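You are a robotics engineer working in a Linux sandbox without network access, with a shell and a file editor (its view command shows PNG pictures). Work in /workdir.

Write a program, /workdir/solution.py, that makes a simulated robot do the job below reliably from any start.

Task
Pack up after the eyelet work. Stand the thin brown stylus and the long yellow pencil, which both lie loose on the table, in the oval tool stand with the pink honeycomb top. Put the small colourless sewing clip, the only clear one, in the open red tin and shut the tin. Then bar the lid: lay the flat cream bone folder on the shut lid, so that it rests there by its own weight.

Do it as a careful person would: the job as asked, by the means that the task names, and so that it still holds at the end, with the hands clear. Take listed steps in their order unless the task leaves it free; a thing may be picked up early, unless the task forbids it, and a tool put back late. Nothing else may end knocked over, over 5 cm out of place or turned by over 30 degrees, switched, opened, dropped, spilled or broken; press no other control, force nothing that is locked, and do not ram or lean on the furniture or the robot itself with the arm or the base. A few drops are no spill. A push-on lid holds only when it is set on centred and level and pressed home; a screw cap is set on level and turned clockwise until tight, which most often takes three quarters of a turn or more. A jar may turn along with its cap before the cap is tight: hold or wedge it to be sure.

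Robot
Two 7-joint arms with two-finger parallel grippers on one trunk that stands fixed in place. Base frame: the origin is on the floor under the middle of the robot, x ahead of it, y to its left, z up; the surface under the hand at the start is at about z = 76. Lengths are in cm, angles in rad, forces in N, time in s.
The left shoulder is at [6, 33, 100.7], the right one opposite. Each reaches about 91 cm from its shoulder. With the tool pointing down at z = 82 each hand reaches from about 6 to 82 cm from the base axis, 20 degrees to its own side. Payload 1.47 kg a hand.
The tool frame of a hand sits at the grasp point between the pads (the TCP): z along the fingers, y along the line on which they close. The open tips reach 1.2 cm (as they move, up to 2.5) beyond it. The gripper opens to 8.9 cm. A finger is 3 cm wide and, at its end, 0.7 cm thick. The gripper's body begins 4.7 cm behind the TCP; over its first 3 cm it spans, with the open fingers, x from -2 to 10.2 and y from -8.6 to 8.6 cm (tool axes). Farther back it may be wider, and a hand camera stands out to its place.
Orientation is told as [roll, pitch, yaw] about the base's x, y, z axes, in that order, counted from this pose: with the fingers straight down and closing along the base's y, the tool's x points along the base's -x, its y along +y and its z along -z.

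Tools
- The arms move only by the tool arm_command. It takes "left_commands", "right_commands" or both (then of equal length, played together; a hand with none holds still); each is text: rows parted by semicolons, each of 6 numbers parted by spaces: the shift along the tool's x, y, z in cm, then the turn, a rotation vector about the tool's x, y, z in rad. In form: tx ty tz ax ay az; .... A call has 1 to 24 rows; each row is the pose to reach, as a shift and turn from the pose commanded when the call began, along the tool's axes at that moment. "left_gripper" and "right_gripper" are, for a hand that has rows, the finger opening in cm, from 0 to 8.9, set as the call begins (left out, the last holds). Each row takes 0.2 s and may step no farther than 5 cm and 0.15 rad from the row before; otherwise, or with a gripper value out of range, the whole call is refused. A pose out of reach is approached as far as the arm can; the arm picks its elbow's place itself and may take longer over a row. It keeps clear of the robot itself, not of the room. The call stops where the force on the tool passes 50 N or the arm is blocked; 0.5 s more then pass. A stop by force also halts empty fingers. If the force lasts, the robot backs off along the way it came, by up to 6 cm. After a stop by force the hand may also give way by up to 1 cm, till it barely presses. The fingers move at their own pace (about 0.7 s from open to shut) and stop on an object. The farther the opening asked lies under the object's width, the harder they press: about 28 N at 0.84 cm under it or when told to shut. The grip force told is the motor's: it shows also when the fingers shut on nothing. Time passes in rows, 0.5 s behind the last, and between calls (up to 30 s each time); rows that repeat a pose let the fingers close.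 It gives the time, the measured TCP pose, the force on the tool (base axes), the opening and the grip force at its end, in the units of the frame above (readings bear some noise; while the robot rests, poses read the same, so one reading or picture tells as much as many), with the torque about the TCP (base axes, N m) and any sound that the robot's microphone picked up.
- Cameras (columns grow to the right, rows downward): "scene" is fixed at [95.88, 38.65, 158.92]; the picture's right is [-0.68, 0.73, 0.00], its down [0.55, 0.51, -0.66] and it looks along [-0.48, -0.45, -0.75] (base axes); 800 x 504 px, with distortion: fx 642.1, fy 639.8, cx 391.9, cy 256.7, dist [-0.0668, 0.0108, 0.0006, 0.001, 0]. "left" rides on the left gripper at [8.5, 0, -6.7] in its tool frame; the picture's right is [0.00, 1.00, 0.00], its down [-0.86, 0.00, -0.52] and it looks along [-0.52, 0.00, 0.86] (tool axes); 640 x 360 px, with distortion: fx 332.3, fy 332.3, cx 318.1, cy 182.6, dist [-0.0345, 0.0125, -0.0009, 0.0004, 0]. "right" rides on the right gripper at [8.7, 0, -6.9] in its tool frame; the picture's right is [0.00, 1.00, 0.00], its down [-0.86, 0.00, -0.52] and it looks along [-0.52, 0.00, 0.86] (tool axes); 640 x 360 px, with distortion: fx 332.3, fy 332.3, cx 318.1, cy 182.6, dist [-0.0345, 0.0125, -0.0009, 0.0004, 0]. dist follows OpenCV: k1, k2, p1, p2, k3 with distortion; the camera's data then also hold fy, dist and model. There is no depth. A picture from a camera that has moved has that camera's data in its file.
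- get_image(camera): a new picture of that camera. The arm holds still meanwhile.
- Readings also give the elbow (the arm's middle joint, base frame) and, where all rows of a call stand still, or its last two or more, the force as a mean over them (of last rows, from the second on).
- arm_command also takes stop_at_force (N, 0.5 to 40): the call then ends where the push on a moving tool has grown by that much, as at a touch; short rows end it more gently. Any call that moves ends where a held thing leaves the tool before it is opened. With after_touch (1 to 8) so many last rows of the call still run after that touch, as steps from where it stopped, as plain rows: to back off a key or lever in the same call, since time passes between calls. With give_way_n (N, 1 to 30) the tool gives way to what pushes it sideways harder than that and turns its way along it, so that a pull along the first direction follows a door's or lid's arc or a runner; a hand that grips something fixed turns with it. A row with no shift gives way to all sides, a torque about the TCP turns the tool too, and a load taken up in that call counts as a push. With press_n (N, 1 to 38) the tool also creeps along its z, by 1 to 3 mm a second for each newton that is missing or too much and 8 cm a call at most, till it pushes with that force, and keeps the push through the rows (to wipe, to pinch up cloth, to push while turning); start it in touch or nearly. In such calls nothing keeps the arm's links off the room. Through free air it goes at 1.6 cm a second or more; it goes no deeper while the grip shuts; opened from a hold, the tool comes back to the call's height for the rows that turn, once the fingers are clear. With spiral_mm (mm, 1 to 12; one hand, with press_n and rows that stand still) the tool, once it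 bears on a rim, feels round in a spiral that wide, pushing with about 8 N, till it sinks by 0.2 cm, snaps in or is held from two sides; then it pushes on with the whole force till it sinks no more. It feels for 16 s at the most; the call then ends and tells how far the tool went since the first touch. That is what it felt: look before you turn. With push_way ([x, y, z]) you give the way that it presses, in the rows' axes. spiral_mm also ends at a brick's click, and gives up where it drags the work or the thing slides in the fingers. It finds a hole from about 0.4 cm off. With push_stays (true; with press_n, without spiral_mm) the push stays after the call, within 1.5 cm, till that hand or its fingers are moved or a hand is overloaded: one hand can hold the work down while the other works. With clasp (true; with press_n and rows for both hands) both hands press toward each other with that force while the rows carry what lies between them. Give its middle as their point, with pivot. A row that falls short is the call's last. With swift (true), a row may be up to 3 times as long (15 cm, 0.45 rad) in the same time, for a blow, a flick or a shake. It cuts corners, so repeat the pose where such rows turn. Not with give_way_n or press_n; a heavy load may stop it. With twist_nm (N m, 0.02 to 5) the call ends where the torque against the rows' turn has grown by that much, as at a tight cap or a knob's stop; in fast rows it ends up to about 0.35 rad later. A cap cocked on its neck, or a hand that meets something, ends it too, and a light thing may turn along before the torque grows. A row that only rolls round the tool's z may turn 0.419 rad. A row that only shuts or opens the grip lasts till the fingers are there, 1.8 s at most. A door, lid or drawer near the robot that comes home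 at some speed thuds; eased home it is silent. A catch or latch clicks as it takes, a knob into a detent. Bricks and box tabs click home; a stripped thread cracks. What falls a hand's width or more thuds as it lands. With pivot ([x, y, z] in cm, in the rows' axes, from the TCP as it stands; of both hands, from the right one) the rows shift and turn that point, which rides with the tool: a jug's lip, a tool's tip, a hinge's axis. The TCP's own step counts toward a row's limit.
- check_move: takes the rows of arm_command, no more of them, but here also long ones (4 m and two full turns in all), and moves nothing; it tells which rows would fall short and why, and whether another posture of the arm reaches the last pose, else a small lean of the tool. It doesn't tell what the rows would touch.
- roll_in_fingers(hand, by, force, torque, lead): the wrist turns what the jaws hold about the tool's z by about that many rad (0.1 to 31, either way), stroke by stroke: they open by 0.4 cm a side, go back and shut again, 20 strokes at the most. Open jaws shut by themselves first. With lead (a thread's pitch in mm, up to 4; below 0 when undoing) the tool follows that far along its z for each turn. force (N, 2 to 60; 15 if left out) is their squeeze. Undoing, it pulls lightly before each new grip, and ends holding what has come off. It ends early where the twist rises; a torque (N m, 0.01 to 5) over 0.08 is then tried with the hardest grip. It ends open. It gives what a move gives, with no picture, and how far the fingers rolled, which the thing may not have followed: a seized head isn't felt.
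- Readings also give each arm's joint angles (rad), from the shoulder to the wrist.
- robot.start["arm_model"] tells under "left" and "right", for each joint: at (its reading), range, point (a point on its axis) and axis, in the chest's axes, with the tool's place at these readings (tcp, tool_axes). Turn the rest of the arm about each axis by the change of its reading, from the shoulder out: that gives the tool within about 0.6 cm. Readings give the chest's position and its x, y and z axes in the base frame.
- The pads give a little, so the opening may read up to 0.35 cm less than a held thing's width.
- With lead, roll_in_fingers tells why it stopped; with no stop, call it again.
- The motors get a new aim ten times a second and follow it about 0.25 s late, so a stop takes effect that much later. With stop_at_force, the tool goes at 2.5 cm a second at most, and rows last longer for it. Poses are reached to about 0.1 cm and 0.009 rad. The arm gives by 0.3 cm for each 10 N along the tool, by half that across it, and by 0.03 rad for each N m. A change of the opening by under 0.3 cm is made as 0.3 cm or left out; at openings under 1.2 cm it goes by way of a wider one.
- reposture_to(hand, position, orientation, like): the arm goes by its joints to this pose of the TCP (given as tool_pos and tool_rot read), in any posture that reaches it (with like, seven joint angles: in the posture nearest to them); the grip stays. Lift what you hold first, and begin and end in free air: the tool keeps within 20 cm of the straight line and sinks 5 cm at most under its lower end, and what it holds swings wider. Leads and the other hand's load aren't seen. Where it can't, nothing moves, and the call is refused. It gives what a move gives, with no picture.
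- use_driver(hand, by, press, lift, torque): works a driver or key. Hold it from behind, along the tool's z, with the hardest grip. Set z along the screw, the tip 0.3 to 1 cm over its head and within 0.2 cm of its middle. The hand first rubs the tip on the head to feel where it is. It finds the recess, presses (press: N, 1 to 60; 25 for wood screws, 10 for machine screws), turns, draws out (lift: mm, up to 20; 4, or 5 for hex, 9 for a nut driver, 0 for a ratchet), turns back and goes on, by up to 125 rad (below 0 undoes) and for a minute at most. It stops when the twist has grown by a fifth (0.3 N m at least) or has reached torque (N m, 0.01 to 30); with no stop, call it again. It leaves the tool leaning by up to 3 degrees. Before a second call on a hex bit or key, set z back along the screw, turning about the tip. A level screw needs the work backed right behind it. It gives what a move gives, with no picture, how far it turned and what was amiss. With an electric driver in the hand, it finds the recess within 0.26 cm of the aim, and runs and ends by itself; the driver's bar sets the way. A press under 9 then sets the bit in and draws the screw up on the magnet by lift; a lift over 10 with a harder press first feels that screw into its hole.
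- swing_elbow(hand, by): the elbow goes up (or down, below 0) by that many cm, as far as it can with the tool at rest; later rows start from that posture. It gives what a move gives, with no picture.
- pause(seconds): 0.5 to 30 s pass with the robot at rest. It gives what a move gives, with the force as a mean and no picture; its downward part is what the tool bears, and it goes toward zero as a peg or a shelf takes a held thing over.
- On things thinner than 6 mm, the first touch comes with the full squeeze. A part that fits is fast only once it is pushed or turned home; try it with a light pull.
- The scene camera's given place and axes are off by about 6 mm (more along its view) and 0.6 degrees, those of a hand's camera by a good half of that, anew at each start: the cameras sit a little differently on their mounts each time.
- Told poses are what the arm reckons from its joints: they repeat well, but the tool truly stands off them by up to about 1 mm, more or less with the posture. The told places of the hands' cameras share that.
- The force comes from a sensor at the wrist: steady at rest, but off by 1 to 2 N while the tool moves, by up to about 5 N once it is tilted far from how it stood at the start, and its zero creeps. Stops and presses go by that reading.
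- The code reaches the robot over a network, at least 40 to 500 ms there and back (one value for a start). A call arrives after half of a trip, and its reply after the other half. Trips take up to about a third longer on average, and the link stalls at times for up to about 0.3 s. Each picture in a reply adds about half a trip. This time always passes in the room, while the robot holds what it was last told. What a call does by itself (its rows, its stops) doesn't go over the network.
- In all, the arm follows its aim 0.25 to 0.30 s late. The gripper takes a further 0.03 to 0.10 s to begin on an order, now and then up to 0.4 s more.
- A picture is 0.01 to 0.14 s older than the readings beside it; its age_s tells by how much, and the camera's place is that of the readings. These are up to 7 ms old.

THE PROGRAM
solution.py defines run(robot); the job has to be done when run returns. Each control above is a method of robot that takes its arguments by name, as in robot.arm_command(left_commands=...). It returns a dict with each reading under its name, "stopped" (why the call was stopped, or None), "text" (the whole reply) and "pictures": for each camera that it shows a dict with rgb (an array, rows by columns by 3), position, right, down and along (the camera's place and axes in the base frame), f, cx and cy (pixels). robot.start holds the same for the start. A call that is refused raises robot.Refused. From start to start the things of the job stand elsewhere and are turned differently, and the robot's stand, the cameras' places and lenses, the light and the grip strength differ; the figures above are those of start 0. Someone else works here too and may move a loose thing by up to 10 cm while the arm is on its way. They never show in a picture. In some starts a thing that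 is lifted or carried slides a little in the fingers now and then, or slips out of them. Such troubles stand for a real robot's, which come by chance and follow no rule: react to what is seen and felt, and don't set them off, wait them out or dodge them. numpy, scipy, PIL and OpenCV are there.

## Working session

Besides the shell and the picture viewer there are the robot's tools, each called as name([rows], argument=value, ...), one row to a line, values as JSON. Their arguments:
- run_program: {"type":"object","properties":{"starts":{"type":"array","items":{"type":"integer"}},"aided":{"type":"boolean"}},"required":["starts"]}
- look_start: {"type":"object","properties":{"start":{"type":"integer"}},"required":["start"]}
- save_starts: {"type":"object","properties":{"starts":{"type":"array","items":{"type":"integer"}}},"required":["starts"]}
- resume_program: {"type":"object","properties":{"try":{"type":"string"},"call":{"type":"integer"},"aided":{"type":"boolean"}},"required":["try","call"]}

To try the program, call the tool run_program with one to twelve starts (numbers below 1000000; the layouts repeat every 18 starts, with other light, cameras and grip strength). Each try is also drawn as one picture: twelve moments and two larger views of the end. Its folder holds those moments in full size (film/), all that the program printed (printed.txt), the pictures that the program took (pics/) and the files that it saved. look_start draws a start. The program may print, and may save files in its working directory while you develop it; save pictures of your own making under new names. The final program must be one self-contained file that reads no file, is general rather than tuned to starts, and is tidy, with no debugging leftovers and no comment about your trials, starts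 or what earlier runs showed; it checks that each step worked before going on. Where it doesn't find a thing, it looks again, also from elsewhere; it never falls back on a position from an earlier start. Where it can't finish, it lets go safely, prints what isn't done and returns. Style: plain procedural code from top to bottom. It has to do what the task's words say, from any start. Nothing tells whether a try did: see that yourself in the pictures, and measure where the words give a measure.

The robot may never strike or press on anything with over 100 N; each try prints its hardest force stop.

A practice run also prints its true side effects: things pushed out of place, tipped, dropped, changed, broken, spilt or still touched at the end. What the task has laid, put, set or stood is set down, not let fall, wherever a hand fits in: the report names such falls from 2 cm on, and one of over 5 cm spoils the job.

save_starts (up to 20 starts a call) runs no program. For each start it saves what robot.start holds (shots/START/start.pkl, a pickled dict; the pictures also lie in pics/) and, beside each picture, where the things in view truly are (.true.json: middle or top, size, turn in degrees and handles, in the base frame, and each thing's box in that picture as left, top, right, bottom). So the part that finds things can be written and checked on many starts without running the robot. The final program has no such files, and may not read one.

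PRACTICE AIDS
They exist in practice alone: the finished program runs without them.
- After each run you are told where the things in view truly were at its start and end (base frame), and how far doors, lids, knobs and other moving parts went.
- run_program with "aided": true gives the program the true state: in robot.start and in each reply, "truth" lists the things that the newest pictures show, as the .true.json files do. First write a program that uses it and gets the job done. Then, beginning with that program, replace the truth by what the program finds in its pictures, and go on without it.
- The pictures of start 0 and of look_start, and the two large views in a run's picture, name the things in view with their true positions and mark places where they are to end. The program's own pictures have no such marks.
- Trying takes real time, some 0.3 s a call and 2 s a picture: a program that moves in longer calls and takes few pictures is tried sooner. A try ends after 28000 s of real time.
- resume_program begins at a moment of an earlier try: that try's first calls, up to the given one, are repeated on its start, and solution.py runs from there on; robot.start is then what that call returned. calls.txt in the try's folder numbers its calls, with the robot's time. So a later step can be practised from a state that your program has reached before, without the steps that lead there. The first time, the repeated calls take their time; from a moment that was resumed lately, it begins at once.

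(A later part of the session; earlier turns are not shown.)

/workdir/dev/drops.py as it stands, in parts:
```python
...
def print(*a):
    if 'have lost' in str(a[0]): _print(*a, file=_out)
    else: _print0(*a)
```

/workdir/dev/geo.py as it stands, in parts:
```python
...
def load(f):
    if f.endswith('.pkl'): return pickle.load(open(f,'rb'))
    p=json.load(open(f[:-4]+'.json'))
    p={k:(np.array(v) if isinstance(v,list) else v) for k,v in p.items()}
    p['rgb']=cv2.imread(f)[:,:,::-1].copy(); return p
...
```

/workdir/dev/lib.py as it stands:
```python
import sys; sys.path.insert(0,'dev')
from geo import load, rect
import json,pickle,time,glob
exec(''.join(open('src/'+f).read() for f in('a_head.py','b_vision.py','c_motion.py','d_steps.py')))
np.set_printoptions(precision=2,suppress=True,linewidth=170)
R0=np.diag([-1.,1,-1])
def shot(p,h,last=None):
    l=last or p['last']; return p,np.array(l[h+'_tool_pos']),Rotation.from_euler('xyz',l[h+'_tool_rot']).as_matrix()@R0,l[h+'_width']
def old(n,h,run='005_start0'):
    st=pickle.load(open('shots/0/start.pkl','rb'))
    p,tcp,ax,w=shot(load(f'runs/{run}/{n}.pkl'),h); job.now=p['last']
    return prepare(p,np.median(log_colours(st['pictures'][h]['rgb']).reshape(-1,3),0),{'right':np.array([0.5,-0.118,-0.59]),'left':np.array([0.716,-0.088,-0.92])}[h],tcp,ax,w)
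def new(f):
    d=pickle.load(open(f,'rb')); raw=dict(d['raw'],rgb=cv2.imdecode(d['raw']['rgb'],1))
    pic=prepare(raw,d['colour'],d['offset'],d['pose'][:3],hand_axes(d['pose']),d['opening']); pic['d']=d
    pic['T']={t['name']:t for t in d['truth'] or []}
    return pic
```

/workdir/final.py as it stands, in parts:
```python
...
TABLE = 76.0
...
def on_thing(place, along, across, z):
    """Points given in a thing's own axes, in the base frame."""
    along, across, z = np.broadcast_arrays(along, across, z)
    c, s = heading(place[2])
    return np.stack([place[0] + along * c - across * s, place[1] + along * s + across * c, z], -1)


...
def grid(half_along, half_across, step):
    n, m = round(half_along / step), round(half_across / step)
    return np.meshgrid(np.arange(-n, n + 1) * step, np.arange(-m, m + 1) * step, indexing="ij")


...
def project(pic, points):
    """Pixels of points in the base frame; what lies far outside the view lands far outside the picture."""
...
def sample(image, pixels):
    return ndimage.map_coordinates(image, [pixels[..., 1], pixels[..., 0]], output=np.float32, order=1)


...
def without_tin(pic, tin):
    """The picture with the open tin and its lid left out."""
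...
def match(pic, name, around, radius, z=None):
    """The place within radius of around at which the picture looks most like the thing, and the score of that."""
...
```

View /tmp/v.png

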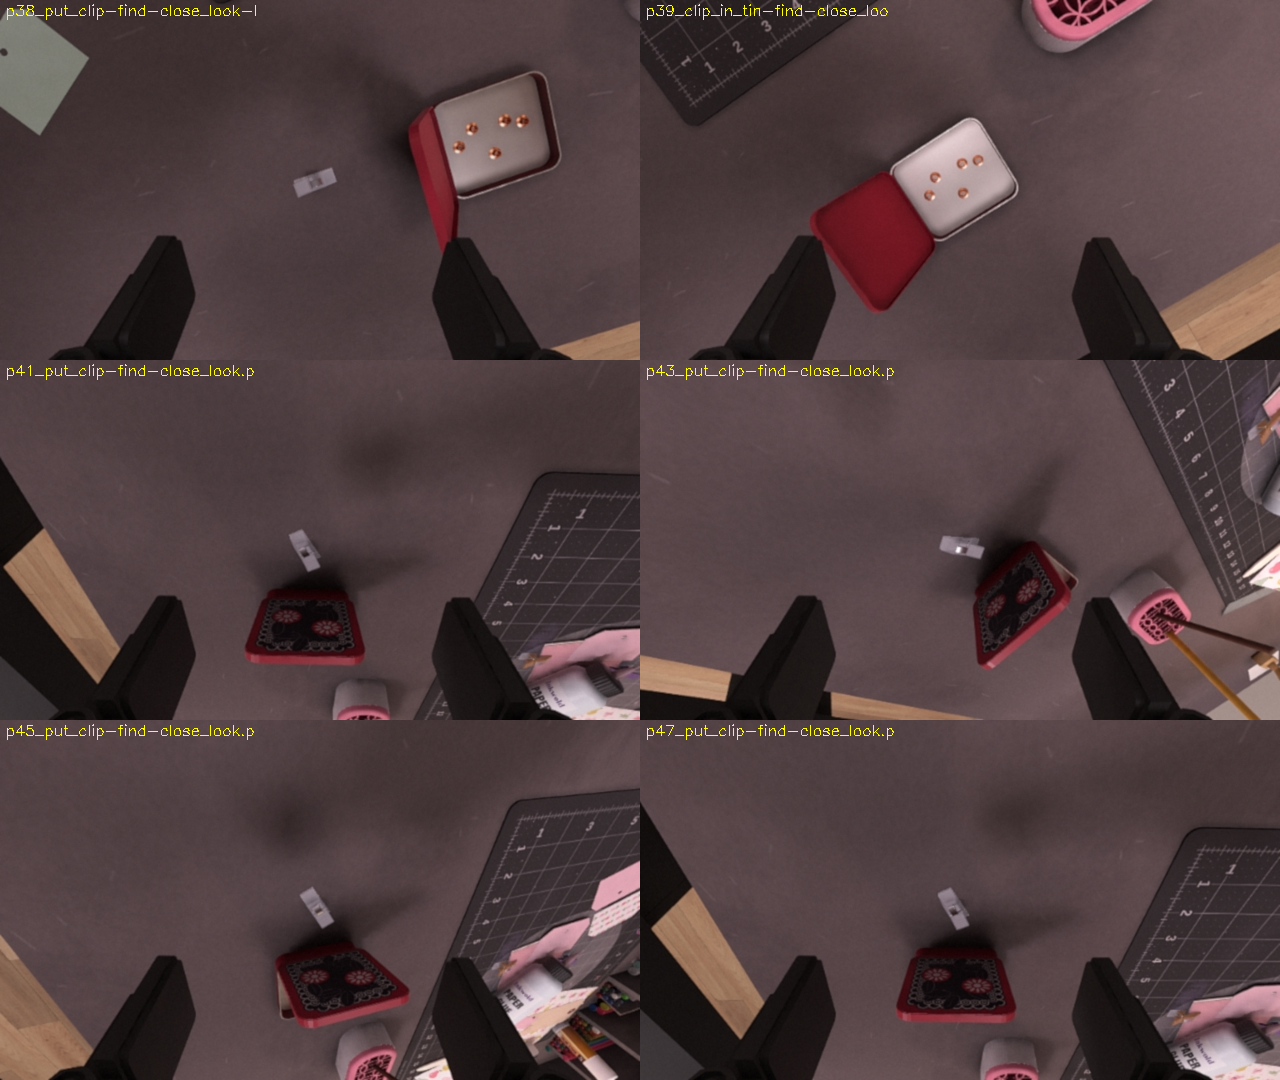

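```bash
cd /workdir && sed -n 245,262p runs/047_start30/log.txt | cut -c1-420; echo; sed -n 311,314p runs/047_start30/log.txt | cut -c1-600; echo; sed -n 150,175p runs/047_start25/log.txt | cut -c1-220
```

```text
   317.5 put_clip/draw_out_clip/move/command l 10 [60.78 13.18 78.79 -1.58 -0.01 -1.  ] w 1.04 F [1.1, -0.7, -0.7]   
   318.6 put_clip/draw_out_clip/set_opening/command l 1 [60.74 13.19 78.76 -1.58 -0.01 -1.  ] w 2.68 F [1.3, -0.5, -0.6]   
   320.2 put_clip/find/close_look/look/travel/move/command l 4 [60.64 13.1  89.99 -1.58 -0.01 -1.  ] w 2.68 F [1.2, -0.1, -0.7]   
   324.6 put_clip/find/close_look/look/travel/move/command l 18 [57.87 12.32 89.99 -0.39  0.47 -0.19] w 8.88 F [-0.4, -0.8, -0.2]   
   327.0 put_clip/find/close_look/look/travel/move/command l 1 [57.67 12.2  87.83 -0.38  0.48 -0.19] w 8.88 F [-0.4, -0.8, -0.2]   
  PIC p27_put_clip-find-close_look-look offset [-0.33 -0.27  0.08] real 477
     match ('clip', array([60.58, 10.53,  1.42]), 0.9)
     recognise ('clip', array([60.58, 10.53,  1.42]), ([60.6, 10.4, 76.5], 83.0, 167))
     plan ('left', (0, 0, 0), array([62.01, -1.63,  4.71]))
   329.5 put_clip/pinch/travel/move/command l 1 [57.73 12.18 90.01 -0.37  0.47 -0.18] w 8.88 F [-0.2, -0.7, -0.4]   
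   332.9 put_clip/pinch/travel/move/command l 20 [58.82 11.62 90.13  0.31  0.29 -0.11] w 2.24 F [-0.3, -0.7, -0.3]  ['left hand out of reach, approached as far as the arm can: row 9 (row 9: joint 7 at its end (1 is at the shoulder); short by 0.2 cm and 0.122 rad)'] 
Trouble: the left arm fell short
   333.8 clip_in_tin/find/close_look/look/travel/move/command l 1 [58.8  11.6  90.12  0.31  0.29 -0.11] w 2.24 F [-0.4, -0.4, 0.0]   
   336.5 clip_in_tin/find/close_look/look/travel/move/command l 10 [56.44  2.03 90.21 -0.55  0.49 -0.29] w 8.88 F [0.0, -0.2, -0.5]   
   337.5 clip_in_tin/find/close_look/look/travel/move/command l 1 [56.47  2.06 89.68 -0.55  0.48 -0.3 ] w 8.88 F [-0.2, -0.8, -0.6]   
  PIC p28_clip_in_tin-find-close_look-look offset [-0.32 -0.3   0.07] real 489
     match ('open tin', array([60.06,  0.05,  1.57]), 1.26)
     fit_rim (array([60.04, -0.01,  1.57]), 0.55)

   383.0 put_clip/find/close_look/travel/park/travel/move/command r 1 [56.4  -2.27 90.15  0.56  0.48  0.29] w 8.88 F [-0.4, 0.6, -0.4]   
   386.3 put_clip/find/close_look/travel/park/travel/move/command r 13 [ 34.83 -37.92  99.85  -0.     0.01   0.01] w 8.88 F [-0.2, 0.6, 0.1]   
   388.7 put_clip/find/close_look/travel/move/command l 15 [46.87 26.26 94.85  0.73  0.   -0.07] w 8.88 F [0.1, -0.2, 0.5]  ['left hand out of reach, approached as far as the arm can: row 8 (row 8: joint 6, 7 at its end (1 is at the shoulder); short by 2.5 cm and 0.105 rad)'] 
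Trouble: the left arm fell short

   215.7 stand_rod/insert_rod/travel/move/command r 1 [ 47.9  -21.9   90.3   -1.95   0.29   0.73] w 1.72 F [-0.7, 0.1, 0.1]   
   217.1 stand_rod/insert_rod/travel/move/command r 1 [ 47.9  -21.9   90.3   -1.95   0.29   0.73] w 0.71 F [-0.7, 0.2, 0.1]   ([48.7, -20.2, 83.5], 158.0, 5)
Trouble: the right arm fell short
  MOVED tool stand [55.0, -13.0, 77.7] -90.0 -> [55.9, -10.0, 77.7] -91.0 0
  MOVED embossing stylus [55.2, -10.4, 82.9] 169.0 -> [57.0, -6.5, 82.0] 155.0 33
   222.7 put_back/travel/move/command r 22 [ 42.46 -22.33  86.9    0.53   0.29   0.73] w 0.71 F [-0.7, 0.3, 0.0]   ([46.9, -17.4, 84.8], -52.0, 82)
   224.9 put_back/travel/move/command r 6 [ 42.2  -24.86  86.87   1.19   0.29   0.73] w 0.71 F [-0.8, 0.2, 0.2]   ([44.8, -18.6, 85.4], -22.0, 88)
   227.9 put_back/travel/move/command r 2 [ 42.3  -24.81  81.83   1.2    0.29   0.74] w 0.71 F [-0.6, 0.0, 0.1]   ([44.8, -18.5, 80.3], -22.0, 88)
   229.7 put_back/lower/move/command r 1 [ 42.24 -24.79  79.87   1.2    0.29   0.73] w 0.71 F [-0.6, 0.0, 0.3]   ([44.8, -18.5, 78.3], -21.0, 88)
   232.1 put_back/lower/move/command r 7 [ 42.28 -24.82  78.81   1.2    0.3    0.73] w 0.71 F [-0.6, -0.1, 0.5] stopped in row  ([44.8, -18.6, 77.3], -22.0, 88)
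     lower -0.04
  MOVED pencil [44.8, -18.6, 77.3] -22.0 -> [45.0, -18.6, 76.4] -22.0 90
   233.4 put_back/let_go/set_opening/command r 1 [ 42.28 -24.81  78.84   1.2    0.3    0.73] w 1.99 F [-0.1, 0.4, 1.2]   
   236.2 rod_stands/travel/move/command r 6 [ 42.3  -24.82  95.62   1.19   0.3    0.72] w 1.99 F [-0.8, 0.2, 0.2]   
   241.2 rod_stands/travel/move/command r 20 [ 62.89 -17.9   98.95  -0.41  -0.16   0.15] w 8.88 F [-0.2, -0.3, 0.2]   
  PIC p15_rod_stands offset [ 0.36  0.15 -0.91] real 366
     fit_lattice (array([ 55.89, -13.55,   1.56]), -0.17, 0.48)
   247.6 rod_stands/travel/move/command r 22 [ 47.93 -11.21  98.49   1.62   0.36   0.15] w 8.88 F [-0.1, 0.2, 0.2]   
   249.4 rod_stands/travel/move/command r 4 [ 45.07 -10.03  98.33   1.99   0.45   0.16] w 8.88 F [-0.4, 0.1, 0.2]   
  PIC p16_rod_stands offset [ 0.36  0.15 -0.91] real 374
     fit_lattice (array([ 55.76, -13.65,   1.57]), -0.24, 0.49)
     standing_rod ('pencil', (array([[ 54.53, -13.42,  79.4 ],
       [ 57.55, -18.21,  89.48]]), np.float32(0.09427006)), ([45.0, -18.6, 76.4], -22.0, 90))
   255.6 rod_stands/travel/move/command r 16 [61.64 -8.86 99.7   0.78 -0.15 -0.01] w 8.88 F [-0.1, -0.2, -0.2]   
  PIC p17_rod_stands offset [ 0.36  0.15 -0.91] real 382
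     fit_lattice (array([ 55.82, -13.59,   1.56]), -0.17, 0.52)
```

```bash
cd /workdir && grep -A3 -E "PIC p4[1-9]_" runs/047_start25/log.txt | grep -E "PIC|match|recog" | cut -c1-170; echo; head -c 1500 runs/047_start30/calls.txt; echo; grep -n "3[01][0-9]\.[0-9]" runs/047_start30/calls.txt | cut -c1-200 | head -20; sed -n 232,246p runs/047_start30/log.txt | cut -c1-260
```

```text
  PIC p41_put_clip-find-close_look offset [-0.06  0.18 -0.5 ] real 749
     match ('clip', array([49.75, 13.25,  1.97]), 0.53)
     recognise ('clip', None, ([49.8, 13.1, 76.3], 119.0, 0))
  PIC p42_put_clip-find-guesses-look offset [ 0.03  0.21 -0.49] real 758
     match ('clip', array([49.75, 13.48,  2.17]), 0.65)
  PIC p43_put_clip-find-close_look offset [ 0.03  0.21 -0.49] real 768
     match ('clip', array([49.83, 13.32,  1.93]), 0.54)
     recognise ('clip', None, ([49.8, 13.1, 76.3], 119.0, 0))
  PIC p44_put_clip-find-guesses-look offset [ 0.03  0.21 -0.49] real 774
     match ('clip', array([49.79, 13.23,  2.04]), 0.72)
  PIC p45_put_clip-find-close_look offset [ 0.03  0.21 -0.49] real 786
     match ('clip', array([49.57, 13.62,  2.04]), 0.52)
     recognise ('clip', None, ([49.8, 13.1, 76.3], 119.0, 0))
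  PIC p46_put_clip-find-guesses-look offset [ 0.03  0.21 -0.49] real 793
     match ('clip', array([49.8 , 13.43,  2.  ]), 0.89)
  PIC p47_put_clip-find-close_look offset [ 0.03  0.21 -0.49] real 803
     match ('clip', array([49.76, 13.37,  1.98]), 0.53)
     recognise ('clip', None, ([49.8, 13.1, 76.3], 119.0, 0))
  PIC p48_put_clip-find-guesses-look offset [ 0.36  0.15 -0.91] real 814
     match ('clip', array([ 75.5 , -14.65,  -0.05]), 0.39)
  PIC p49_put_clip-find-close_look-look offset [ 0.36  0.15 -0.91] real 823
     match ('clip', array([ 75.55, -14.98,   3.1 ]), 0.41)
     recognise ('clip', None, ([49.8, 13.1, 76.3], 119.0, 0))

1 5.4 s arm_command
2 7.2 s arm_command
3 12.3 s arm_command
4 13.8 s arm_command
5 14.0 s get_image
6 16.6 s arm_command
7 19.7 s arm_command
8 19.9 s get_image
9 22.7 s arm_command
10 22.8 s get_image
11 44.8 s arm_command
12 44.9 s get_image
13 48.6 s arm_command
14 48.8 s get_image
15 52.6 s arm_command
16 54.5 s arm_command
17 56.4 s arm_command
18 58.5 s arm_command
19 61.8 s arm_command
20 62.9 s arm_command
21 64.9 s arm_command
22 66.0 s arm_command
23 67.3 s arm_command
24 70.2 s arm_command
25 70.4 s get_image
26 74.8 s arm_command
27 76.7 s arm_command
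28 78.6 s arm_command
29 80.7 s arm_command
30 82.6 s arm_command
31 87.7 s arm_command
32 89.7 s arm_command
33 91.0 s arm_command
34 92.9 s arm_command
35 93.0 s get_image
36 94.8 s arm_command
37 97.2 s arm_command
38 98.1 s arm_command
39 98.2 s get_image
40 100.0 s arm_command
41 104.2 s arm_command
42 105.2 s arm_command
43 107.0 s arm_command
44 108.8 s arm_command
45 112.0 s arm_command
46 112.2 s get_image
47 118.1 s arm_command
48 118.2 s get_image
49 122.0 s arm_command
50 124.6 s arm_command
51 124.8 s get_image
52 127.1 s arm_command
53 129.2 s arm_command
54 132.6 s arm_command
55 132.8 s get_image
56 135.8 s arm_command
57 137.7 s arm_command
58 139.5 s arm_command
59 141.8 s arm_command
60 144.7 s arm_command
61 145.8 s arm_command
62 147.8 s arm_command
63 148.9 s arm_command
64 150.4 s arm_command
65 153.3 s arm_command
66 153.5 s get_image
67 158.1 s arm_command
68 159.4 s arm_command
69 161.2 s a
136:136 301.0 s arm_command
137:137 306.4 s arm_command
138:138 307.5 s arm_command
139:139 309.6 s arm_command
140:140 313.5 s arm_command
141:141 314.8 s arm_command
142:142 317.5 s arm_command
143:143 318.6 s arm_command
     match ('clip', array([60.83,  6.06,  1.82]), 0.63)
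     recognise ('clip', array([60.83,  6.06,  1.82]), ([60.8, 6.0, 76.5], 103.0, 167))
     plan ('left', (0, 3.141592653589793, 0), array([62.01, -1.63,  1.57]))
   293.8 put_clip/draw_out_clip/travel/move/command l 2 [54.58 11.04 92.02  0.74  0.75 -0.3 ] w 8.88 F [-0.5, -1.4, -1.2]   
   299.1 put_clip/draw_out_clip/travel/move/command l 22 [59.38 12.74 91.97 -1.08  0.16 -0.85] w 2.68 F [0.7, -0.5, -0.8]   
   301.0 put_clip/draw_out_clip/travel/move/command l 6 [60.64 13.08 91.98 -1.58 -0.01 -1.  ] w 2.68 F [1.3, -0.8, -0.4]   
   306.4 put_clip/draw_out_clip/travel/move/command l 4 [60.77 13.13 80.55 -1.58 -0.01 -1.  ] w 2.68 F [1.4, -0.5, -0.4]   
   307.5 put_clip/draw_out_clip/lower/move/command l 1 [60.69 13.15 79.68 -1.58 -0.01 -1.  ] w 2.68 F [1.3, -0.4, -0.5]   
   309.6 put_clip/draw_out_clip/lower/move/command l 8 [60.65 13.06 78.62 -1.58 -0.01 -1.  ] w 2.68 F [1.6, -0.7, 0.2] stopped in row  
     lower -0.0
   313.5 put_clip/draw_out_clip/move/command l 12 [60.63  8.17 78.77 -1.58 -0.01 -1.  ] w 2.68 F [1.3, -0.4, -0.6]   
   314.8 put_clip/draw_out_clip/set_opening/command l 1 [60.62  8.17 78.74 -1.58 -0.01 -1.01] w 1.04 F [0.9, -0.4, -0.3]   
  MOVED sewing clip [60.4, 5.6, 76.6] 81.0 -> [60.5, 10.6, 76.6] 81.0 166
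   317.5 put_clip/draw_out_clip/move/command l 10 [60.78 13.18 78.79 -1.58 -0.01 -1.  ] w 1.04 F [1.1, -0.7, -0.7]   
   318.6 put_clip/draw_out_clip/set_opening/command l 1 [60.74 13.19 78.76 -1.58 -0.01 -1.  ] w 2.68 F [1.3, -0.5, -0.6]   
```

```bash
cd /workdir && python - <<'E'
import pickle
s=pickle.load(open('shots/0/start.pkl','rb'))
for j in s['arm_model']['left']['joints'] if 'joints' in s['arm_model']['left'] else [s['arm_model']['left']]: print(j)
E
cat > dev/t53.py <<'E'
exec(open('dev/lib.py').read())
for n in (38,41,43,45,47):
    pic=new(glob.glob(f'runs/047_start25/p{n}_*')[0]); d=pic['d']
    tin=d['places']['open tin']
    for p in (pic,without_tin(pic,tin)):
        place,score=match(p,'clip',np.array([49.8,13.1,0]),11)
        print(n,place,round(score,2),end=' | ')
    px=project(pic,on_thing(place,*grid(0.9,0.3,0.1),TABLE+0.55))
    print({k:round(float(np.median(sample(pic[k],px))),2) for k in('light','red','yellow')})
E
python dev/t53.py
```

```text
{'at': [0.83898, -0.50946, -0.45239, 2.22093, -0.21799, 1.39155, -2.66564], 'range': [[-3.05433, 3.05433], [-2.02458, 2.05949], [-3.05433, 3.05433], [-0.05236, 3.15905], [-3.05433, 3.05433], [-1.65806, 3.10669], [-3.05433, 3.05433]], 'point': [[6.0, 33.0, 0.0], [6.0, 33.0, 0.0], [-3.55, 43.63, 25.58], [0.91, 42.1, 27.88], [32.82, 27.48, 29.19], [32.82, 27.48, 29.19], [39.56, 23.99, 19.48]], 'axis': [[0.0, 0.0, -1.0], [0.7439, 0.6683, 0.0], [0.3259, -0.3628, -0.873], [0.4141, 0.8849, -0.2132], [-0.8738, 0.4521, 0.1793], [0.4594, 0.8882, -0.0005], [0.0012, -0.0001, 1.0]], 'slides': [False, False, False, False, False, False, False], 'tcp': [39.54, 23.99, 4.5], 'tool_axes': [[-1.0, 0.0014, 0.0012], [0.0014, 1.0, 0.0001], [-0.0012, 0.0001, -1.0]]}
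38 [51.   17.03  1.58] 0.99 | 38 [51.   17.03  1.58] 0.99 | {'light': 0.41, 'red': -0.11, 'yellow': -0.03}
41 [49.75 13.25  1.97] 0.53 | 41 [49.75 13.25  1.97] 0.53 | {'light': 0.38, 'red': -0.11, 'yellow': -0.04}
43 [49.83 13.31  1.93] 0.54 | 43 [49.83 13.31  1.93] 0.54 | {'light': 0.54, 'red': -0.12, 'yellow': -0.04}
45 [49.57 13.62  2.04] 0.52 | 45 [49.57 13.62  2.04] 0.52 | {'light': 0.41, 'red': -0.11, 'yellow': -0.04}
47 [49.76 13.37  1.98] 0.53 | 47 [49.76 13.37  1.98] 0.53 | {'light': 0.41, 'red': -0.11, 'yellow': -0.04}
```

```bash
cd /workdir && grep -n "INJECTED" runs/047_start24/log.txt; awk '/INJECTED DROP clip/{f=1} f' runs/047_start24/log.txt | grep -v -E "travel/move" | cut -c1-190 | head -64
```

```text
48:INJECTED DROP stylus [40.56 -3.8  80.55  1.51 -0.    0.  ]
105:INJECTED DROP stylus [54.57 -8.41 90.08 -1.64  0.05  0.78]
222:INJECTED DROP clip [48.86 18.03 88.21 -1.22  0.09 -0.27]
INJECTED DROP clip [48.86 18.03 88.21 -1.22  0.09 -0.27]
  MOVED sewing clip [48.8, 18.1, 85.6] -71.0 -> [46.5, 17.6, 76.4] 34.0 12
Trouble: the fingers have lost the clip
  PIC p25_clip_in_tin-find-close_look-look offset [ 0.26 -0.25 -0.01] real 436
     match ('open tin', array([49.96, 10.03,  1.58]), 1.26)
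     fit_rim (array([49.94, 10.05,  1.57]), 0.37)
     recognise ('open tin', array([49.94, 10.05,  1.57]), ([50.0, 10.0, 76.5], -90.0, 0))
     clip_at_tin (None, ([46.5, 17.7, 76.3], 33.0, 0))
  PIC p26_put_clip-find-close_look-look offset [ 0.29 -0.21 -0.04] real 444
     match ('open tin', array([49.96, 10.  ,  1.57]), 1.26)
     fit_rim (array([49.94, 10.02,  1.57]), 0.37)
     recognise ('open tin', array([49.94, 10.02,  1.57]), ([50.0, 10.0, 76.5], -90.0, 0))
     free_spot [-1.52 -2.16  0.  ]
     clip_at_tin (None, ([46.5, 17.7, 76.3], 33.0, 0))
  PIC p27_put_clip-find-close_look offset [ 0.33 -0.04 -0.07] real 457
     match ('clip', array([46.32, 17.72,  0.72]), 0.81)
     recognise ('clip', array([46.32, 17.72,  0.72]), ([46.5, 17.7, 76.3], 33.0, 0))
  PIC p28_put_clip-find-close_look offset [ 0.33 -0.07 -0.07] real 464
     match ('clip', array([46.31, 17.77,  0.71]), 0.82)
     recognise ('clip', array([46.31, 17.77,  0.71]), ([46.5, 17.7, 76.3], 33.0, 0))
     plan ('left', (0, 0, 0.15), array([52.1 ,  8.5 ,  1.57]))
   338.6 put_clip/draw_out_clip/lower/move/command l 1 [45.13 23.95 79.61 -1.39  0.18 -0.98] w 3.87 F [0.1, 0.2, -0.9]   
   340.7 put_clip/draw_out_clip/lower/move/command l 7 [45.12 23.97 78.58 -1.38  0.19 -0.98] w 3.87 F [-0.1, 0.4, -0.1] stopped in row  
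     lower -0.04
   344.0 put_clip/draw_out_clip/move/command l 12 [46.09 19.06 78.72 -1.39  0.18 -0.98] w 3.87 F [0.2, 0.3, -1.0]   
  MOVED sewing clip [46.5, 17.7, 76.3] 33.0 -> [47.1, 16.2, 76.3] 161.0 0
   345.4 put_clip/draw_out_clip/set_opening/command l 1 [46.1  19.1  78.71 -1.39  0.19 -0.98] w 0.0 F [0.0, -0.4, -1.1]   
   348.3 put_clip/draw_out_clip/move/command l 10 [45.08 23.97 78.71 -1.38  0.18 -0.99] w 0.0 F [0.0, 0.2, -0.9]   
   349.7 put_clip/draw_out_clip/set_opening/command l 1 [45.09 23.96 78.7  -1.38  0.18 -0.99] w 3.81 F [0.0, 0.0, -1.1]   
  PIC p29_put_clip-find-close_look-look offset [ 0.33 -0.07 -0.07] real 504
     match ('clip', array([47.11, 16.16,  2.88]), 0.84)
     recognise ('clip', array([47.11, 16.16,  2.88]), ([47.1, 16.2, 76.3], 161.0, 0))
  PIC p30_put_clip-find-close_look offset [ 0.33 -0.07 -0.07] real 514
     match ('clip', array([47.08, 16.15,  2.6 ]), 0.69)
     recognise ('clip', array([47.08, 16.15,  2.6 ]), ([47.1, 16.2, 76.3], 161.0, 0))
     plan ('left', (0, 3.141592653589793, 0.15), array([52.1 ,  8.5 ,  4.71]))
   383.8 put_clip/draw_out_clip/lower/move/command l 1 [43.38 22.07 79.68 -1.06  0.49 -0.87] w 3.17 F [-0.1, -0.2, -1.0]   
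   386.0 put_clip/draw_out_clip/lower/move/command l 8 [43.42 22.01 78.61 -1.06  0.49 -0.87] w 3.17 F [-0.1, 0.5, 0.1] stopped in row  
     lower -0.01
   389.3 put_clip/draw_out_clip/move/command l 12 [45.84 17.63 78.77 -1.06  0.49 -0.88] w 3.17 F [0.2, -0.1, -1.2]   
  MOVED sewing clip [47.1, 16.2, 76.3] 161.0 -> [47.9, 15.6, 76.3] -157.0 0
   390.6 put_clip/draw_out_clip/set_opening/command l 1 [45.81 17.63 78.76 -1.06  0.49 -0.88] w 0.0 F [0.0, -0.1, -1.4]   
   393.4 put_clip/draw_out_clip/move/command l 10 [43.36 21.99 78.8  -1.06  0.5  -0.87] w 0.0 F [-0.2, -0.5, -0.9]   
   394.9 put_clip/draw_out_clip/set_opening/command l 1 [43.41 22.   78.8  -1.06  0.49 -0.87] w 3.19 F [0.2, -0.3, -1.5]   
  PIC p31_put_clip-find-close_look-look offset [ 0.33 -0.07 -0.07] real 552
     match ('clip', array([52.89, 13.22,  0.  ]), -0.0)
     recognise ('clip', None, ([47.9, 15.6, 76.3], -157.0, 0))
  PIC p32_put_clip-find-guesses-look offset [ 0.33 -0.07 -0.07] real 557
     match ('clip', array([50.2 , 10.38,  1.51]), 0.48)
  PIC p33_put_clip-find-close_look-look offset [ 0.33 -0.07 -0.07] real 565
     match ('clip', array([50.1 ,  2.18,  1.3 ]), 0.01)
     recognise ('clip', None, ([47.9, 15.6, 76.3], -157.0, 0))
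  PIC p34_put_clip-find-guesses-look offset [ 0.33 -0.07 -0.07] real 571
     match ('clip', array([50.21, 10.39,  1.48]), 0.5)
  PIC p35_put_clip-find-close_look-look offset [ 0.33 -0.07 -0.07] real 577
     match ('clip', array([56.76,  2.54,  2.64]), 0.0)
     recognise ('clip', None, ([47.9, 15.6, 76.3], -157.0, 0))
  PIC p36_put_clip-find-guesses-look offset [ 0.33 -0.07 -0.07] real 584
     match ('clip', array([48.35, 16.04,  0.14]), 0.28)
  PIC p37_put_clip-find-guesses-look offset [ 0.05 -0.31  0.14] real 594
     match ('clip', array([ 63.85, -18.13,   1.73]), 0.32)
  PIC p38_put_clip-find-guesses-look offset [ 0.05 -0.31  0.14] real 599
     match ('clip', array([75.5 , -9.69,  3.07]), 0.43)
  PIC p39_put_clip-find-close_look-look offset [ 0.05 -0.31  0.14] real 608
```

```bash
cd /workdir && python - <<'E'
import glob,pickle,cv2,numpy as np
fs=[glob.glob(f'runs/047_start24/p{n}_*')[0] for n in (24,27,28,41)]
ims=[]
for f in fs:
    d=pickle.load(open(f,'rb')); im=cv2.imdecode(d['raw']['rgb'],1)[...,::-1].copy()
    cv2.putText(im,f.split('/')[-1][:30],(5,15),0,0.5,(0,255,255),1); ims.append(im)
cv2.imwrite('/tmp/v.png',np.vstack([np.hstack(ims[i:i+2]) for i in (0,2)]))
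E
```

```text
(no output)
```

View /tmp/v.png

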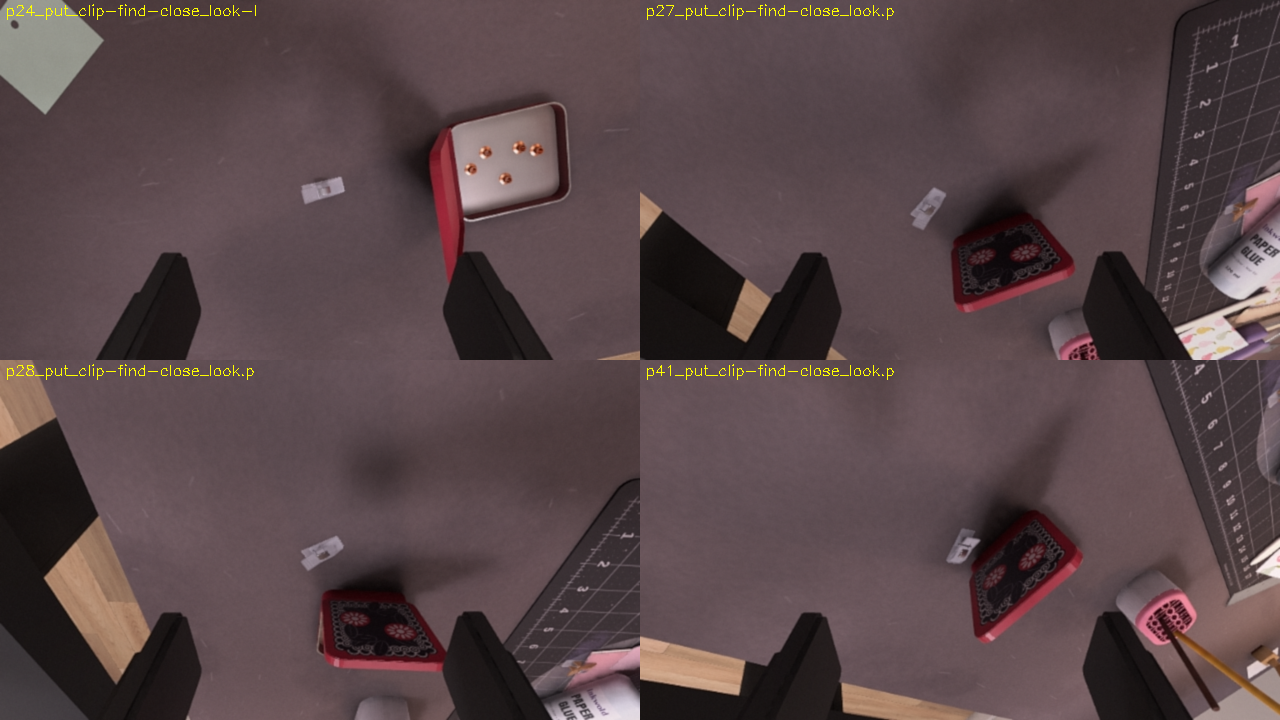

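```bash
cd /workdir && for f in runs/0[0-4]*/log.txt; do if ! grep -q INJECTED $f; then grep -H -B3 "have lost the clip\|clip.*left the tool" $f | grep -E "command" | tail -n 40 | awk -v f=$f '{print}' | grep -E "stopped|w 0\.[0-2]" | cut -c6-200; fi; done | head -40; echo; for f in runs/0[0-4]*/log.txt; do grep -H -E "MOVED (eyelet tin|tool stand)" $f; done | cut -c6-150 | head -30
```

```text
015_start17/log.txt:  MOVED eyelet tin [45.0, 0.0, 76.5] -90.0 -> [45.0, 0.2, 77.4] -90.0 14
015_start17/log.txt:  MOVED eyelet tin [45.0, 0.2, 77.4] -90.0 -> [44.6, 0.5, 78.7] -96.0 38
015_start17/log.txt:  MOVED eyelet tin [44.6, 0.5, 78.7] -96.0 -> [43.6, 1.3, 76.5] -110.0 0
015_start21/log.txt:  MOVED eyelet tin [45.0, 0.0, 76.5] -90.0 -> [44.6, -2.5, 78.4] -89.0 32
015_start21/log.txt:  MOVED eyelet tin [44.6, -2.5, 78.4] -89.0 -> [44.6, -0.3, 79.7] -88.0 71
022_start100/log.txt:  MOVED eyelet tin [60.0, 14.8, 76.5] -90.0 -> [59.8, 14.2, 76.5] -89.0 0
037_start157/log.txt:  MOVED eyelet tin [60.0, -0.2, 76.5] -90.0 -> [61.2, -0.4, 76.5] -92.0 0
044_start197/log.txt:  MOVED eyelet tin [44.7, 0.0, 76.5] -91.0 -> [45.7, 0.1, 76.5] -95.0 0
047_start25/log.txt:  MOVED tool stand [55.0, -13.0, 77.7] -90.0 -> [55.9, -10.0, 77.7] -91.0 0
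```

```bash
cd /workdir && for f in runs/0[0-4]*/log.txt; do if ! grep -q INJECTED $f; then grep -H -B4 -E "^Trouble.*(clip|left the)" $f | grep -E "put_clip.*command|MOVED sew|Trouble" | cut -c6-200; fi; done | head -60; echo; for f in runs/0[0-4]*/log.txt; do grep -H -E "MOVED" $f | grep -v INJ; done | awk '{print $3,$4}' | sort | uniq -c
```

```text
015_start13/log.txt:Trouble: stopped in row 1 (right hand): the held thing left the tool; the commanded pose is now the measured one
015_start15/log.txt:Trouble: stopped in row 1 (right hand): the held thing left the tool; the commanded pose is now the measured one
015_start15/log.txt:Trouble: stopped in row 2 (right hand): the held thing left the tool; the commanded pose is now the measured one
015_start17/log.txt:Trouble: the fingers didn't get the clip
015_start17/log.txt:Trouble: a finger met something beside the clip
015_start21/log.txt:Trouble: the fingers didn't get the clip
015_start23/log.txt:Trouble: stopped in row 1 (right hand): the held thing left the tool; the commanded pose is now the measured one
015_start4/log.txt:Trouble: the fingers didn't get the clip
022_start101/log.txt:Trouble: stopped in row 1 (right hand): the held thing left the tool; the commanded pose is now the measured one
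022_start102/log.txt:Trouble: the fingers didn't get the clip
022_start107/log.txt:Trouble: the fingers didn't get the clip
022_start108/log.txt:Trouble: the fingers didn't get the clip
031_start128/log.txt-  MOVED sewing clip [51.0, 27.1, 77.7] -88.0 -> [51.0, 29.8, 76.3] -87.0 0
031_start128/log.txt:Trouble: the clip slipped out of the fingers
037_start157/log.txt:Trouble: the fingers have lost the clip
037_start178/log.txt:Trouble: the fingers have lost the clip
041_start212/log.txt-  MOVED sewing clip [46.0, 12.0, 85.8] -90.0 -> [47.3, 6.9, 76.5] -177.0 90
041_start212/log.txt:Trouble: the fingers have lost the clip
041_start212/log.txt:Trouble: the clip wasn't found
041_start212/log.txt:Trouble: the clip wasn't found
041_start212/log.txt:Trouble: the clip wasn't found
041_start212/log.txt:Trouble: the clip wasn't found
041_start212/log.txt:Trouble: the clip wasn't found
041_start212/log.txt:Trouble: the clip wasn't found
041_start212/log.txt:Trouble: the clip wasn't found
041_start212/log.txt:Trouble: the clip wasn't found
041_start212/log.txt:Trouble: the clip wasn't found
042_start212/log.txt-Trouble: the fingers have lost the folder
042_start212/log.txt:Trouble: stopped in row 1 (right hand): the held thing left the tool; the commanded pose is now the measured one

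     94 bone folder
     28 embossing stylus
      8 eyelet tin
      2 pencil [34.9,
      1 pencil [39.0,
      1 pencil [39.8,
      1 pencil [41.0,
      1 pencil [41.6,
      1 pencil [44.5,
      1 pencil [44.8,
      1 pencil [45.0,
      1 pencil [45.4,
      1 pencil [48.1,
      1 pencil [48.9,
      1 pencil [49.8,
      2 pencil [49.9,
      1 pencil [50.0,
      1 pencil [50.6,
      1 pencil [51.6,
      1 pencil [51.9,
      1 pencil [52.9,
      3 pencil [54.8,
      1 pencil [54.9,
      1 pencil [55.0,
      1 pencil [55.1,
      1 pencil [56.7,
      2 pencil [59.8,
      1 pencil [60.0,
      1 pencil [64.8,
      1 pencil [65.0,
    204 sewing clip
      1 tool stand
```

```bash
cd /workdir && python - <<'E'
import glob,re,numpy as np
for f in sorted(glob.glob('runs/0[2-4]*/log.txt')):
    L=open(f).read().split('\n')
    for i,l in enumerate(L):
        m=re.match(r'\s+MOVED (.*?) \[(.*?)\].*-> \[(.*?)\]',l)
        if m:
            a,b=np.array(eval(m[2])),np.array(eval(m[3]))
            if np.hypot(*(a-b)[:2])>2 and abs(a[2]-b[2])<0.25 and a[2]<78:
                print(f[5:-8],l.strip()[:100],'|',L[i+1].strip()[:60])
E
```

```text
020_start21 MOVED sewing clip [49.7, 7.2, 76.4] -109.0 -> [51.9, 13.8, 76.4] -109.0 2 | 293.0 put_clip/draw_out_clip/move l 15 [52.11 14.29 78.94 -1
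021_start17 MOVED sewing clip [41.0, 8.2, 76.3] 7.0 -> [40.1, 15.2, 76.4] 7.0 0 | 274.0 put_clip/draw_out_clip/move l 15 [39.9  16.32 78.71 -1
022_start102 MOVED sewing clip [61.0, 12.0, 76.3] -90.0 -> [63.2, 17.7, 76.3] -94.0 0 | 266.2 put_clip/pinch/travel/move l 3 [61.06 12.06 82.94 -1.5
022_start107 MOVED sewing clip [46.0, 12.0, 76.3] -90.0 -> [39.6, 8.7, 76.3] -26.0 0 | 253.8 put_clip/pinch/lower/move r 2 [45.8  12.26 79.68  1.57
022_start107 MOVED sewing clip [39.6, 8.7, 76.3] -26.0 -> [36.0, 3.3, 76.3] -141.0 0 | 302.3 put_clip/draw_out_clip/set_opening l 1 [39.71 10.07 78
022_start108 MOVED sewing clip [56.0, 22.0, 76.3] -90.0 -> [64.7, 20.7, 76.3] -129.0 0 | 230.7 put_clip/pinch/travel/move l 3 [55.98 22.37 82.71  1.5
030_start105 MOVED bone folder [78.6, -26.1, 76.5] -174.0 -> [74.7, -26.6, 76.5] -174.0 0 | 346.1 lay_folder/free_folder/draw_out_folder/move r 14 [ 71.
031_start120 MOVED bone folder [83.7, -26.2, 76.5] -174.0 -> [80.0, -26.6, 76.5] -174.0 0 | 326.2 lay_folder/free_folder/draw_out_folder/move r 14 [ 76.
031_start121 MOVED bone folder [83.6, -26.1, 76.5] -174.0 -> [79.9, -26.6, 76.5] -174.0 0 | 343.1 lay_folder/free_folder/draw_out_folder/move r 14 [ 76.
031_start123 MOVED bone folder [78.6, -26.1, 76.5] -174.0 -> [74.8, -26.6, 76.5] -174.0 0 | 374.2 lay_folder/free_folder/draw_out_folder/move r 14 [ 71.
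031_start124 MOVED bone folder [73.6, -16.1, 76.5] -174.0 -> [69.8, -16.5, 76.5] -174.0 0 | 303.6 lay_folder/free_folder/draw_out_folder/move r 14 [ 66.
031_start125 MOVED bone folder [68.6, -26.1, 76.5] -174.0 -> [64.8, -26.5, 76.5] -174.0 0 | 362.1 lay_folder/free_folder/draw_out_folder/move r 14 [ 61.
031_start126 MOVED bone folder [78.7, -16.1, 76.5] -174.0 -> [74.8, -16.5, 76.5] -174.0 0 | 314.7 lay_folder/free_folder/draw_out_folder/move r 14 [ 71.
031_start127 MOVED bone folder [68.6, -11.1, 76.5] -174.0 -> [64.9, -11.5, 76.5] -174.0 0 | 338.3 lay_folder/free_folder/draw_out_folder/move r 14 [ 61.
031_start128 MOVED sewing clip [50.8, 29.8, 76.3] -86.0 -> [50.2, 36.9, 76.4] -86.0 1 | 316.2 put_clip/draw_out_clip/move l 15 [50.14 37.3  79.08 -1
031_start128 MOVED bone folder [73.6, -11.1, 76.5] -174.0 -> [69.8, -11.5, 76.5] -174.0 0 | 419.2 lay_folder/free_folder/draw_out_folder/move r 14 [ 66.
031_start131 MOVED bone folder [78.6, -6.2, 76.5] -174.0 -> [75.0, -6.5, 76.5] -174.0 0 | 313.9 lay_folder/free_folder/draw_out_folder/move r 14 [71.3
031_start136 MOVED bone folder [83.6, -11.1, 76.5] -174.0 -> [80.2, -11.5, 76.5] -174.0 0 | 387.2 lay_folder/free_folder/draw_out_folder/move r 14 [ 75.
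031_start137 MOVED bone folder [73.6, -16.1, 76.5] -174.0 -> [69.8, -16.5, 76.5] -173.0 0 | 292.8 lay_folder/free_folder/draw_out_folder/move r 14 [ 66.
037_start157 MOVED sewing clip [61.0, 12.0, 76.3] -90.0 -> [55.6, 18.0, 76.3] -71.0 0 | 239.9 put_clip/pinch/lower/move l 1 [60.76 11.82 79.85 -1.58
037_start178 MOVED sewing clip [51.0, 22.0, 76.3] -90.0 -> [45.2, 23.1, 76.3] -47.0 0 | 229.9 put_clip/pinch/lower/move l 1 [51.03 22.32 79.73  1.61
043_start180 MOVED sewing clip [56.0, 22.0, 76.3] -90.0 -> [64.2, 17.7, 76.3] -120.0 0 | 346.9 put_clip/pinch/lower/move/command l 2 [56.   22.39 79.
043_start186 MOVED sewing clip [49.9, 21.6, 76.5] 169.0 -> [51.4, 28.4, 76.5] 169.0 167 | 307.5 put_clip/draw_out_clip/move/command l 15 [51.55 29.2  
043_start188 MOVED sewing clip [37.9, 15.3, 76.3] 75.0 -> [36.0, 8.5, 76.4] 75.0 0 | 394.2 put_clip/draw_out_clip/move/command l 14 [35.51  6.37 
043_start190 MOVED sewing clip [61.3, 26.2, 76.5] -109.0 -> [64.2, 32.7, 76.5] -110.0 89 | 397.8 put_clip/draw_out_clip/move/command l 15 [64.57 33.2  
044_start186 MOVED sewing clip [52.3, 19.4, 76.5] 15.0 -> [52.2, 26.4, 76.5] 15.0 91 | 366.0 put_clip/draw_out_clip/move/command l 15 [52.15 27.29 
044_start19 MOVED sewing clip [39.3, 14.9, 76.4] -119.0 -> [35.5, 9.1, 76.4] -120.0 2 | 319.8 put_clip/draw_out_clip/move/command l 14 [34.68  7.7  
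044_start19 MOVED sewing clip [40.8, 13.1, 76.4] -165.0 -> [34.3, 11.0, 76.4] -165.0 1 | 416.4 put_clip/draw_out_clip/move/command l 14 [32.65 10.38 
044_start194 MOVED sewing clip [39.1, 0.2, 76.3] -134.0 -> [34.2, -5.0, 76.3] -134.0 0 | 280.6 put_clip/draw_out_clip/move/command l 15 [33.43 -5.83 
044_start195 MOVED sewing clip [49.9, 0.7, 76.3] -138.0 -> [44.5, -3.9, 76.3] -138.0 1 | 341.1 put_clip/draw_out_clip/move/command l 15 [42.94 -5.26 
044_start195 MOVED sewing clip [50.3, -2.5, 76.4] -148.0 -> [44.2, -6.1, 76.4] -148.0 3 | 415.2 put_clip/draw_out_clip/move/command l 15 [42.91 -6.82 
044_start195 MOVED sewing clip [50.9, -5.0, 76.3] -134.0 -> [45.8, -9.7, 76.3] -134.0 0 | 493.3 put_clip/draw_out_clip/move/command l 14 [ 44.7  -10.6
044_start196 MOVED sewing clip [50.7, 20.5, 76.3] -101.0 -> [52.2, 27.4, 76.3] -101.0 2 | 357.9 put_clip/draw_out_clip/move/command l 15 [52.41 28.3  
044_start199 MOVED sewing clip [34.7, 20.4, 76.3] 0.0 -> [34.3, 13.3, 76.4] -1.0 1 | 510.1 put_clip/draw_out_clip/move/command l 15 [34.16 11.99 
044_start20 MOVED sewing clip [51.0, 27.0, 76.3] -90.0 -> [56.0, 32.1, 76.3] -100.0 0 | 248.4 put_clip/pinch/lower/move/command l 1 [51.21 27.02 79.
046_start186 MOVED sewing clip [50.7, 4.4, 76.3] 20.0 -> [46.0, 2.9, 76.3] 20.0 0 | 480.0 put_clip/draw_out_clip/move l 10 [44.01  2.21 78.8   0
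047_start22 MOVED sewing clip [40.3, 26.9, 76.3] -71.0 -> [38.5, 31.5, 76.3] -71.0 0 | 363.9 put_clip/draw_out_clip/move/command l 10 [38.01 32.85 
047_start22 MOVED sewing clip [38.4, 31.5, 76.3] -70.0 -> [36.6, 36.0, 76.3] -69.0 1 | 396.6 put_clip/draw_out_clip/move/command l 10 [36.21 36.83 
047_start25 MOVED tool stand [55.0, -13.0, 77.7] -90.0 -> [55.9, -10.0, 77.7] -91.0 0 | MOVED embossing stylus [55.2, -10.4, 82.9] 169.0 -> [57.0, -
047_start27 MOVED sewing clip [46.0, 27.0, 76.3] -90.0 -> [46.8, 36.2, 76.3] -93.0 0 | 255.8 put_clip/pinch/lower/move/command l 2 [46.03 27.   79.
047_start29 MOVED sewing clip [49.9, 17.9, 76.5] -169.0 -> [50.0, 22.8, 76.5] -168.0 91 | 258.5 put_clip/draw_out_clip/move/command l 10 [49.98 24.29 
047_start29 MOVED sewing clip [50.0, 22.8, 76.5] -168.0 -> [49.6, 27.8, 76.5] -169.0 90 | 286.6 put_clip/draw_out_clip/move/command l 11 [49.6  28.11 
047_start29 MOVED sewing clip [47.1, 14.5, 76.6] -59.0 -> [44.3, 18.7, 76.6] -58.0 87 | 411.9 put_clip/draw_out_clip/move/command l 11 [42.69 21.01 
047_start30 MOVED sewing clip [60.4, 5.6, 76.6] 81.0 -> [60.5, 10.6, 76.6] 81.0 166 | 317.5 put_clip/draw_out_clip/move/command l 10 [60.78 13.18 
047_start31 MOVED sewing clip [61.0, 12.0, 76.3] -90.0 -> [69.5, 16.7, 76.3] -124.0 0 | 322.7 put_clip/pinch/lower/move/command l 1 [60.92 11.96 79.
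047_start31 MOVED sewing clip [67.3, 15.0, 76.3] -76.0 -> [66.2, 19.8, 76.4] -76.0 1 | 428.5 put_clip/draw_out_clip/move/command l 10 [66.09 20.3  
047_start33 MOVED sewing clip [63.7, -6.9, 76.3] -1.0 -> [58.7, -6.8, 76.4] -1.0 2 | 511.1 put_clip/draw_out_clip/move/command r 11 [56.31 -6.78 
047_start33 MOVED sewing clip [58.7, -7.0, 76.3] 1.0 -> [53.7, -6.9, 76.4] 1.0 1 | 539.6 put_clip/draw_out_clip/move/command r 11 [52.85 -6.84 
047_start34 MOVED sewing clip [51.0, 22.0, 76.3] -90.0 -> [42.2, 19.7, 76.3] -50.0 0 | 242.5 put_clip/pinch/travel/move/command l 3 [51.02 21.98 82
047_start34 MOVED sewing clip [44.7, 17.2, 76.5] 117.0 -> [42.5, 21.6, 76.5] 117.0 164 | 322.6 put_clip/draw_out_clip/move/command l 10 [42.06 22.57 
```

```bash
cd /workdir && for r in 037_start157 037_start178 041_start212; do echo == $r; grep -m2 -B7 -A3 "have lost the clip" runs/$r/log.txt | grep -E "command|MOVED|Trouble" | cut -c1-200; done
```

```text
== 037_start157
  MOVED sewing clip [61.0, 12.0, 76.3] -90.0 -> [55.6, 18.0, 76.3] -71.0 0
Trouble: the fingers have lost the clip
== 037_start178
  MOVED sewing clip [51.0, 22.0, 76.3] -90.0 -> [45.2, 23.1, 76.3] -47.0 0
Trouble: the fingers have lost the clip
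== 041_start212
  MOVED sewing clip [46.0, 12.0, 85.8] -90.0 -> [47.3, 6.9, 76.5] -177.0 90
Trouble: the fingers have lost the clip
```

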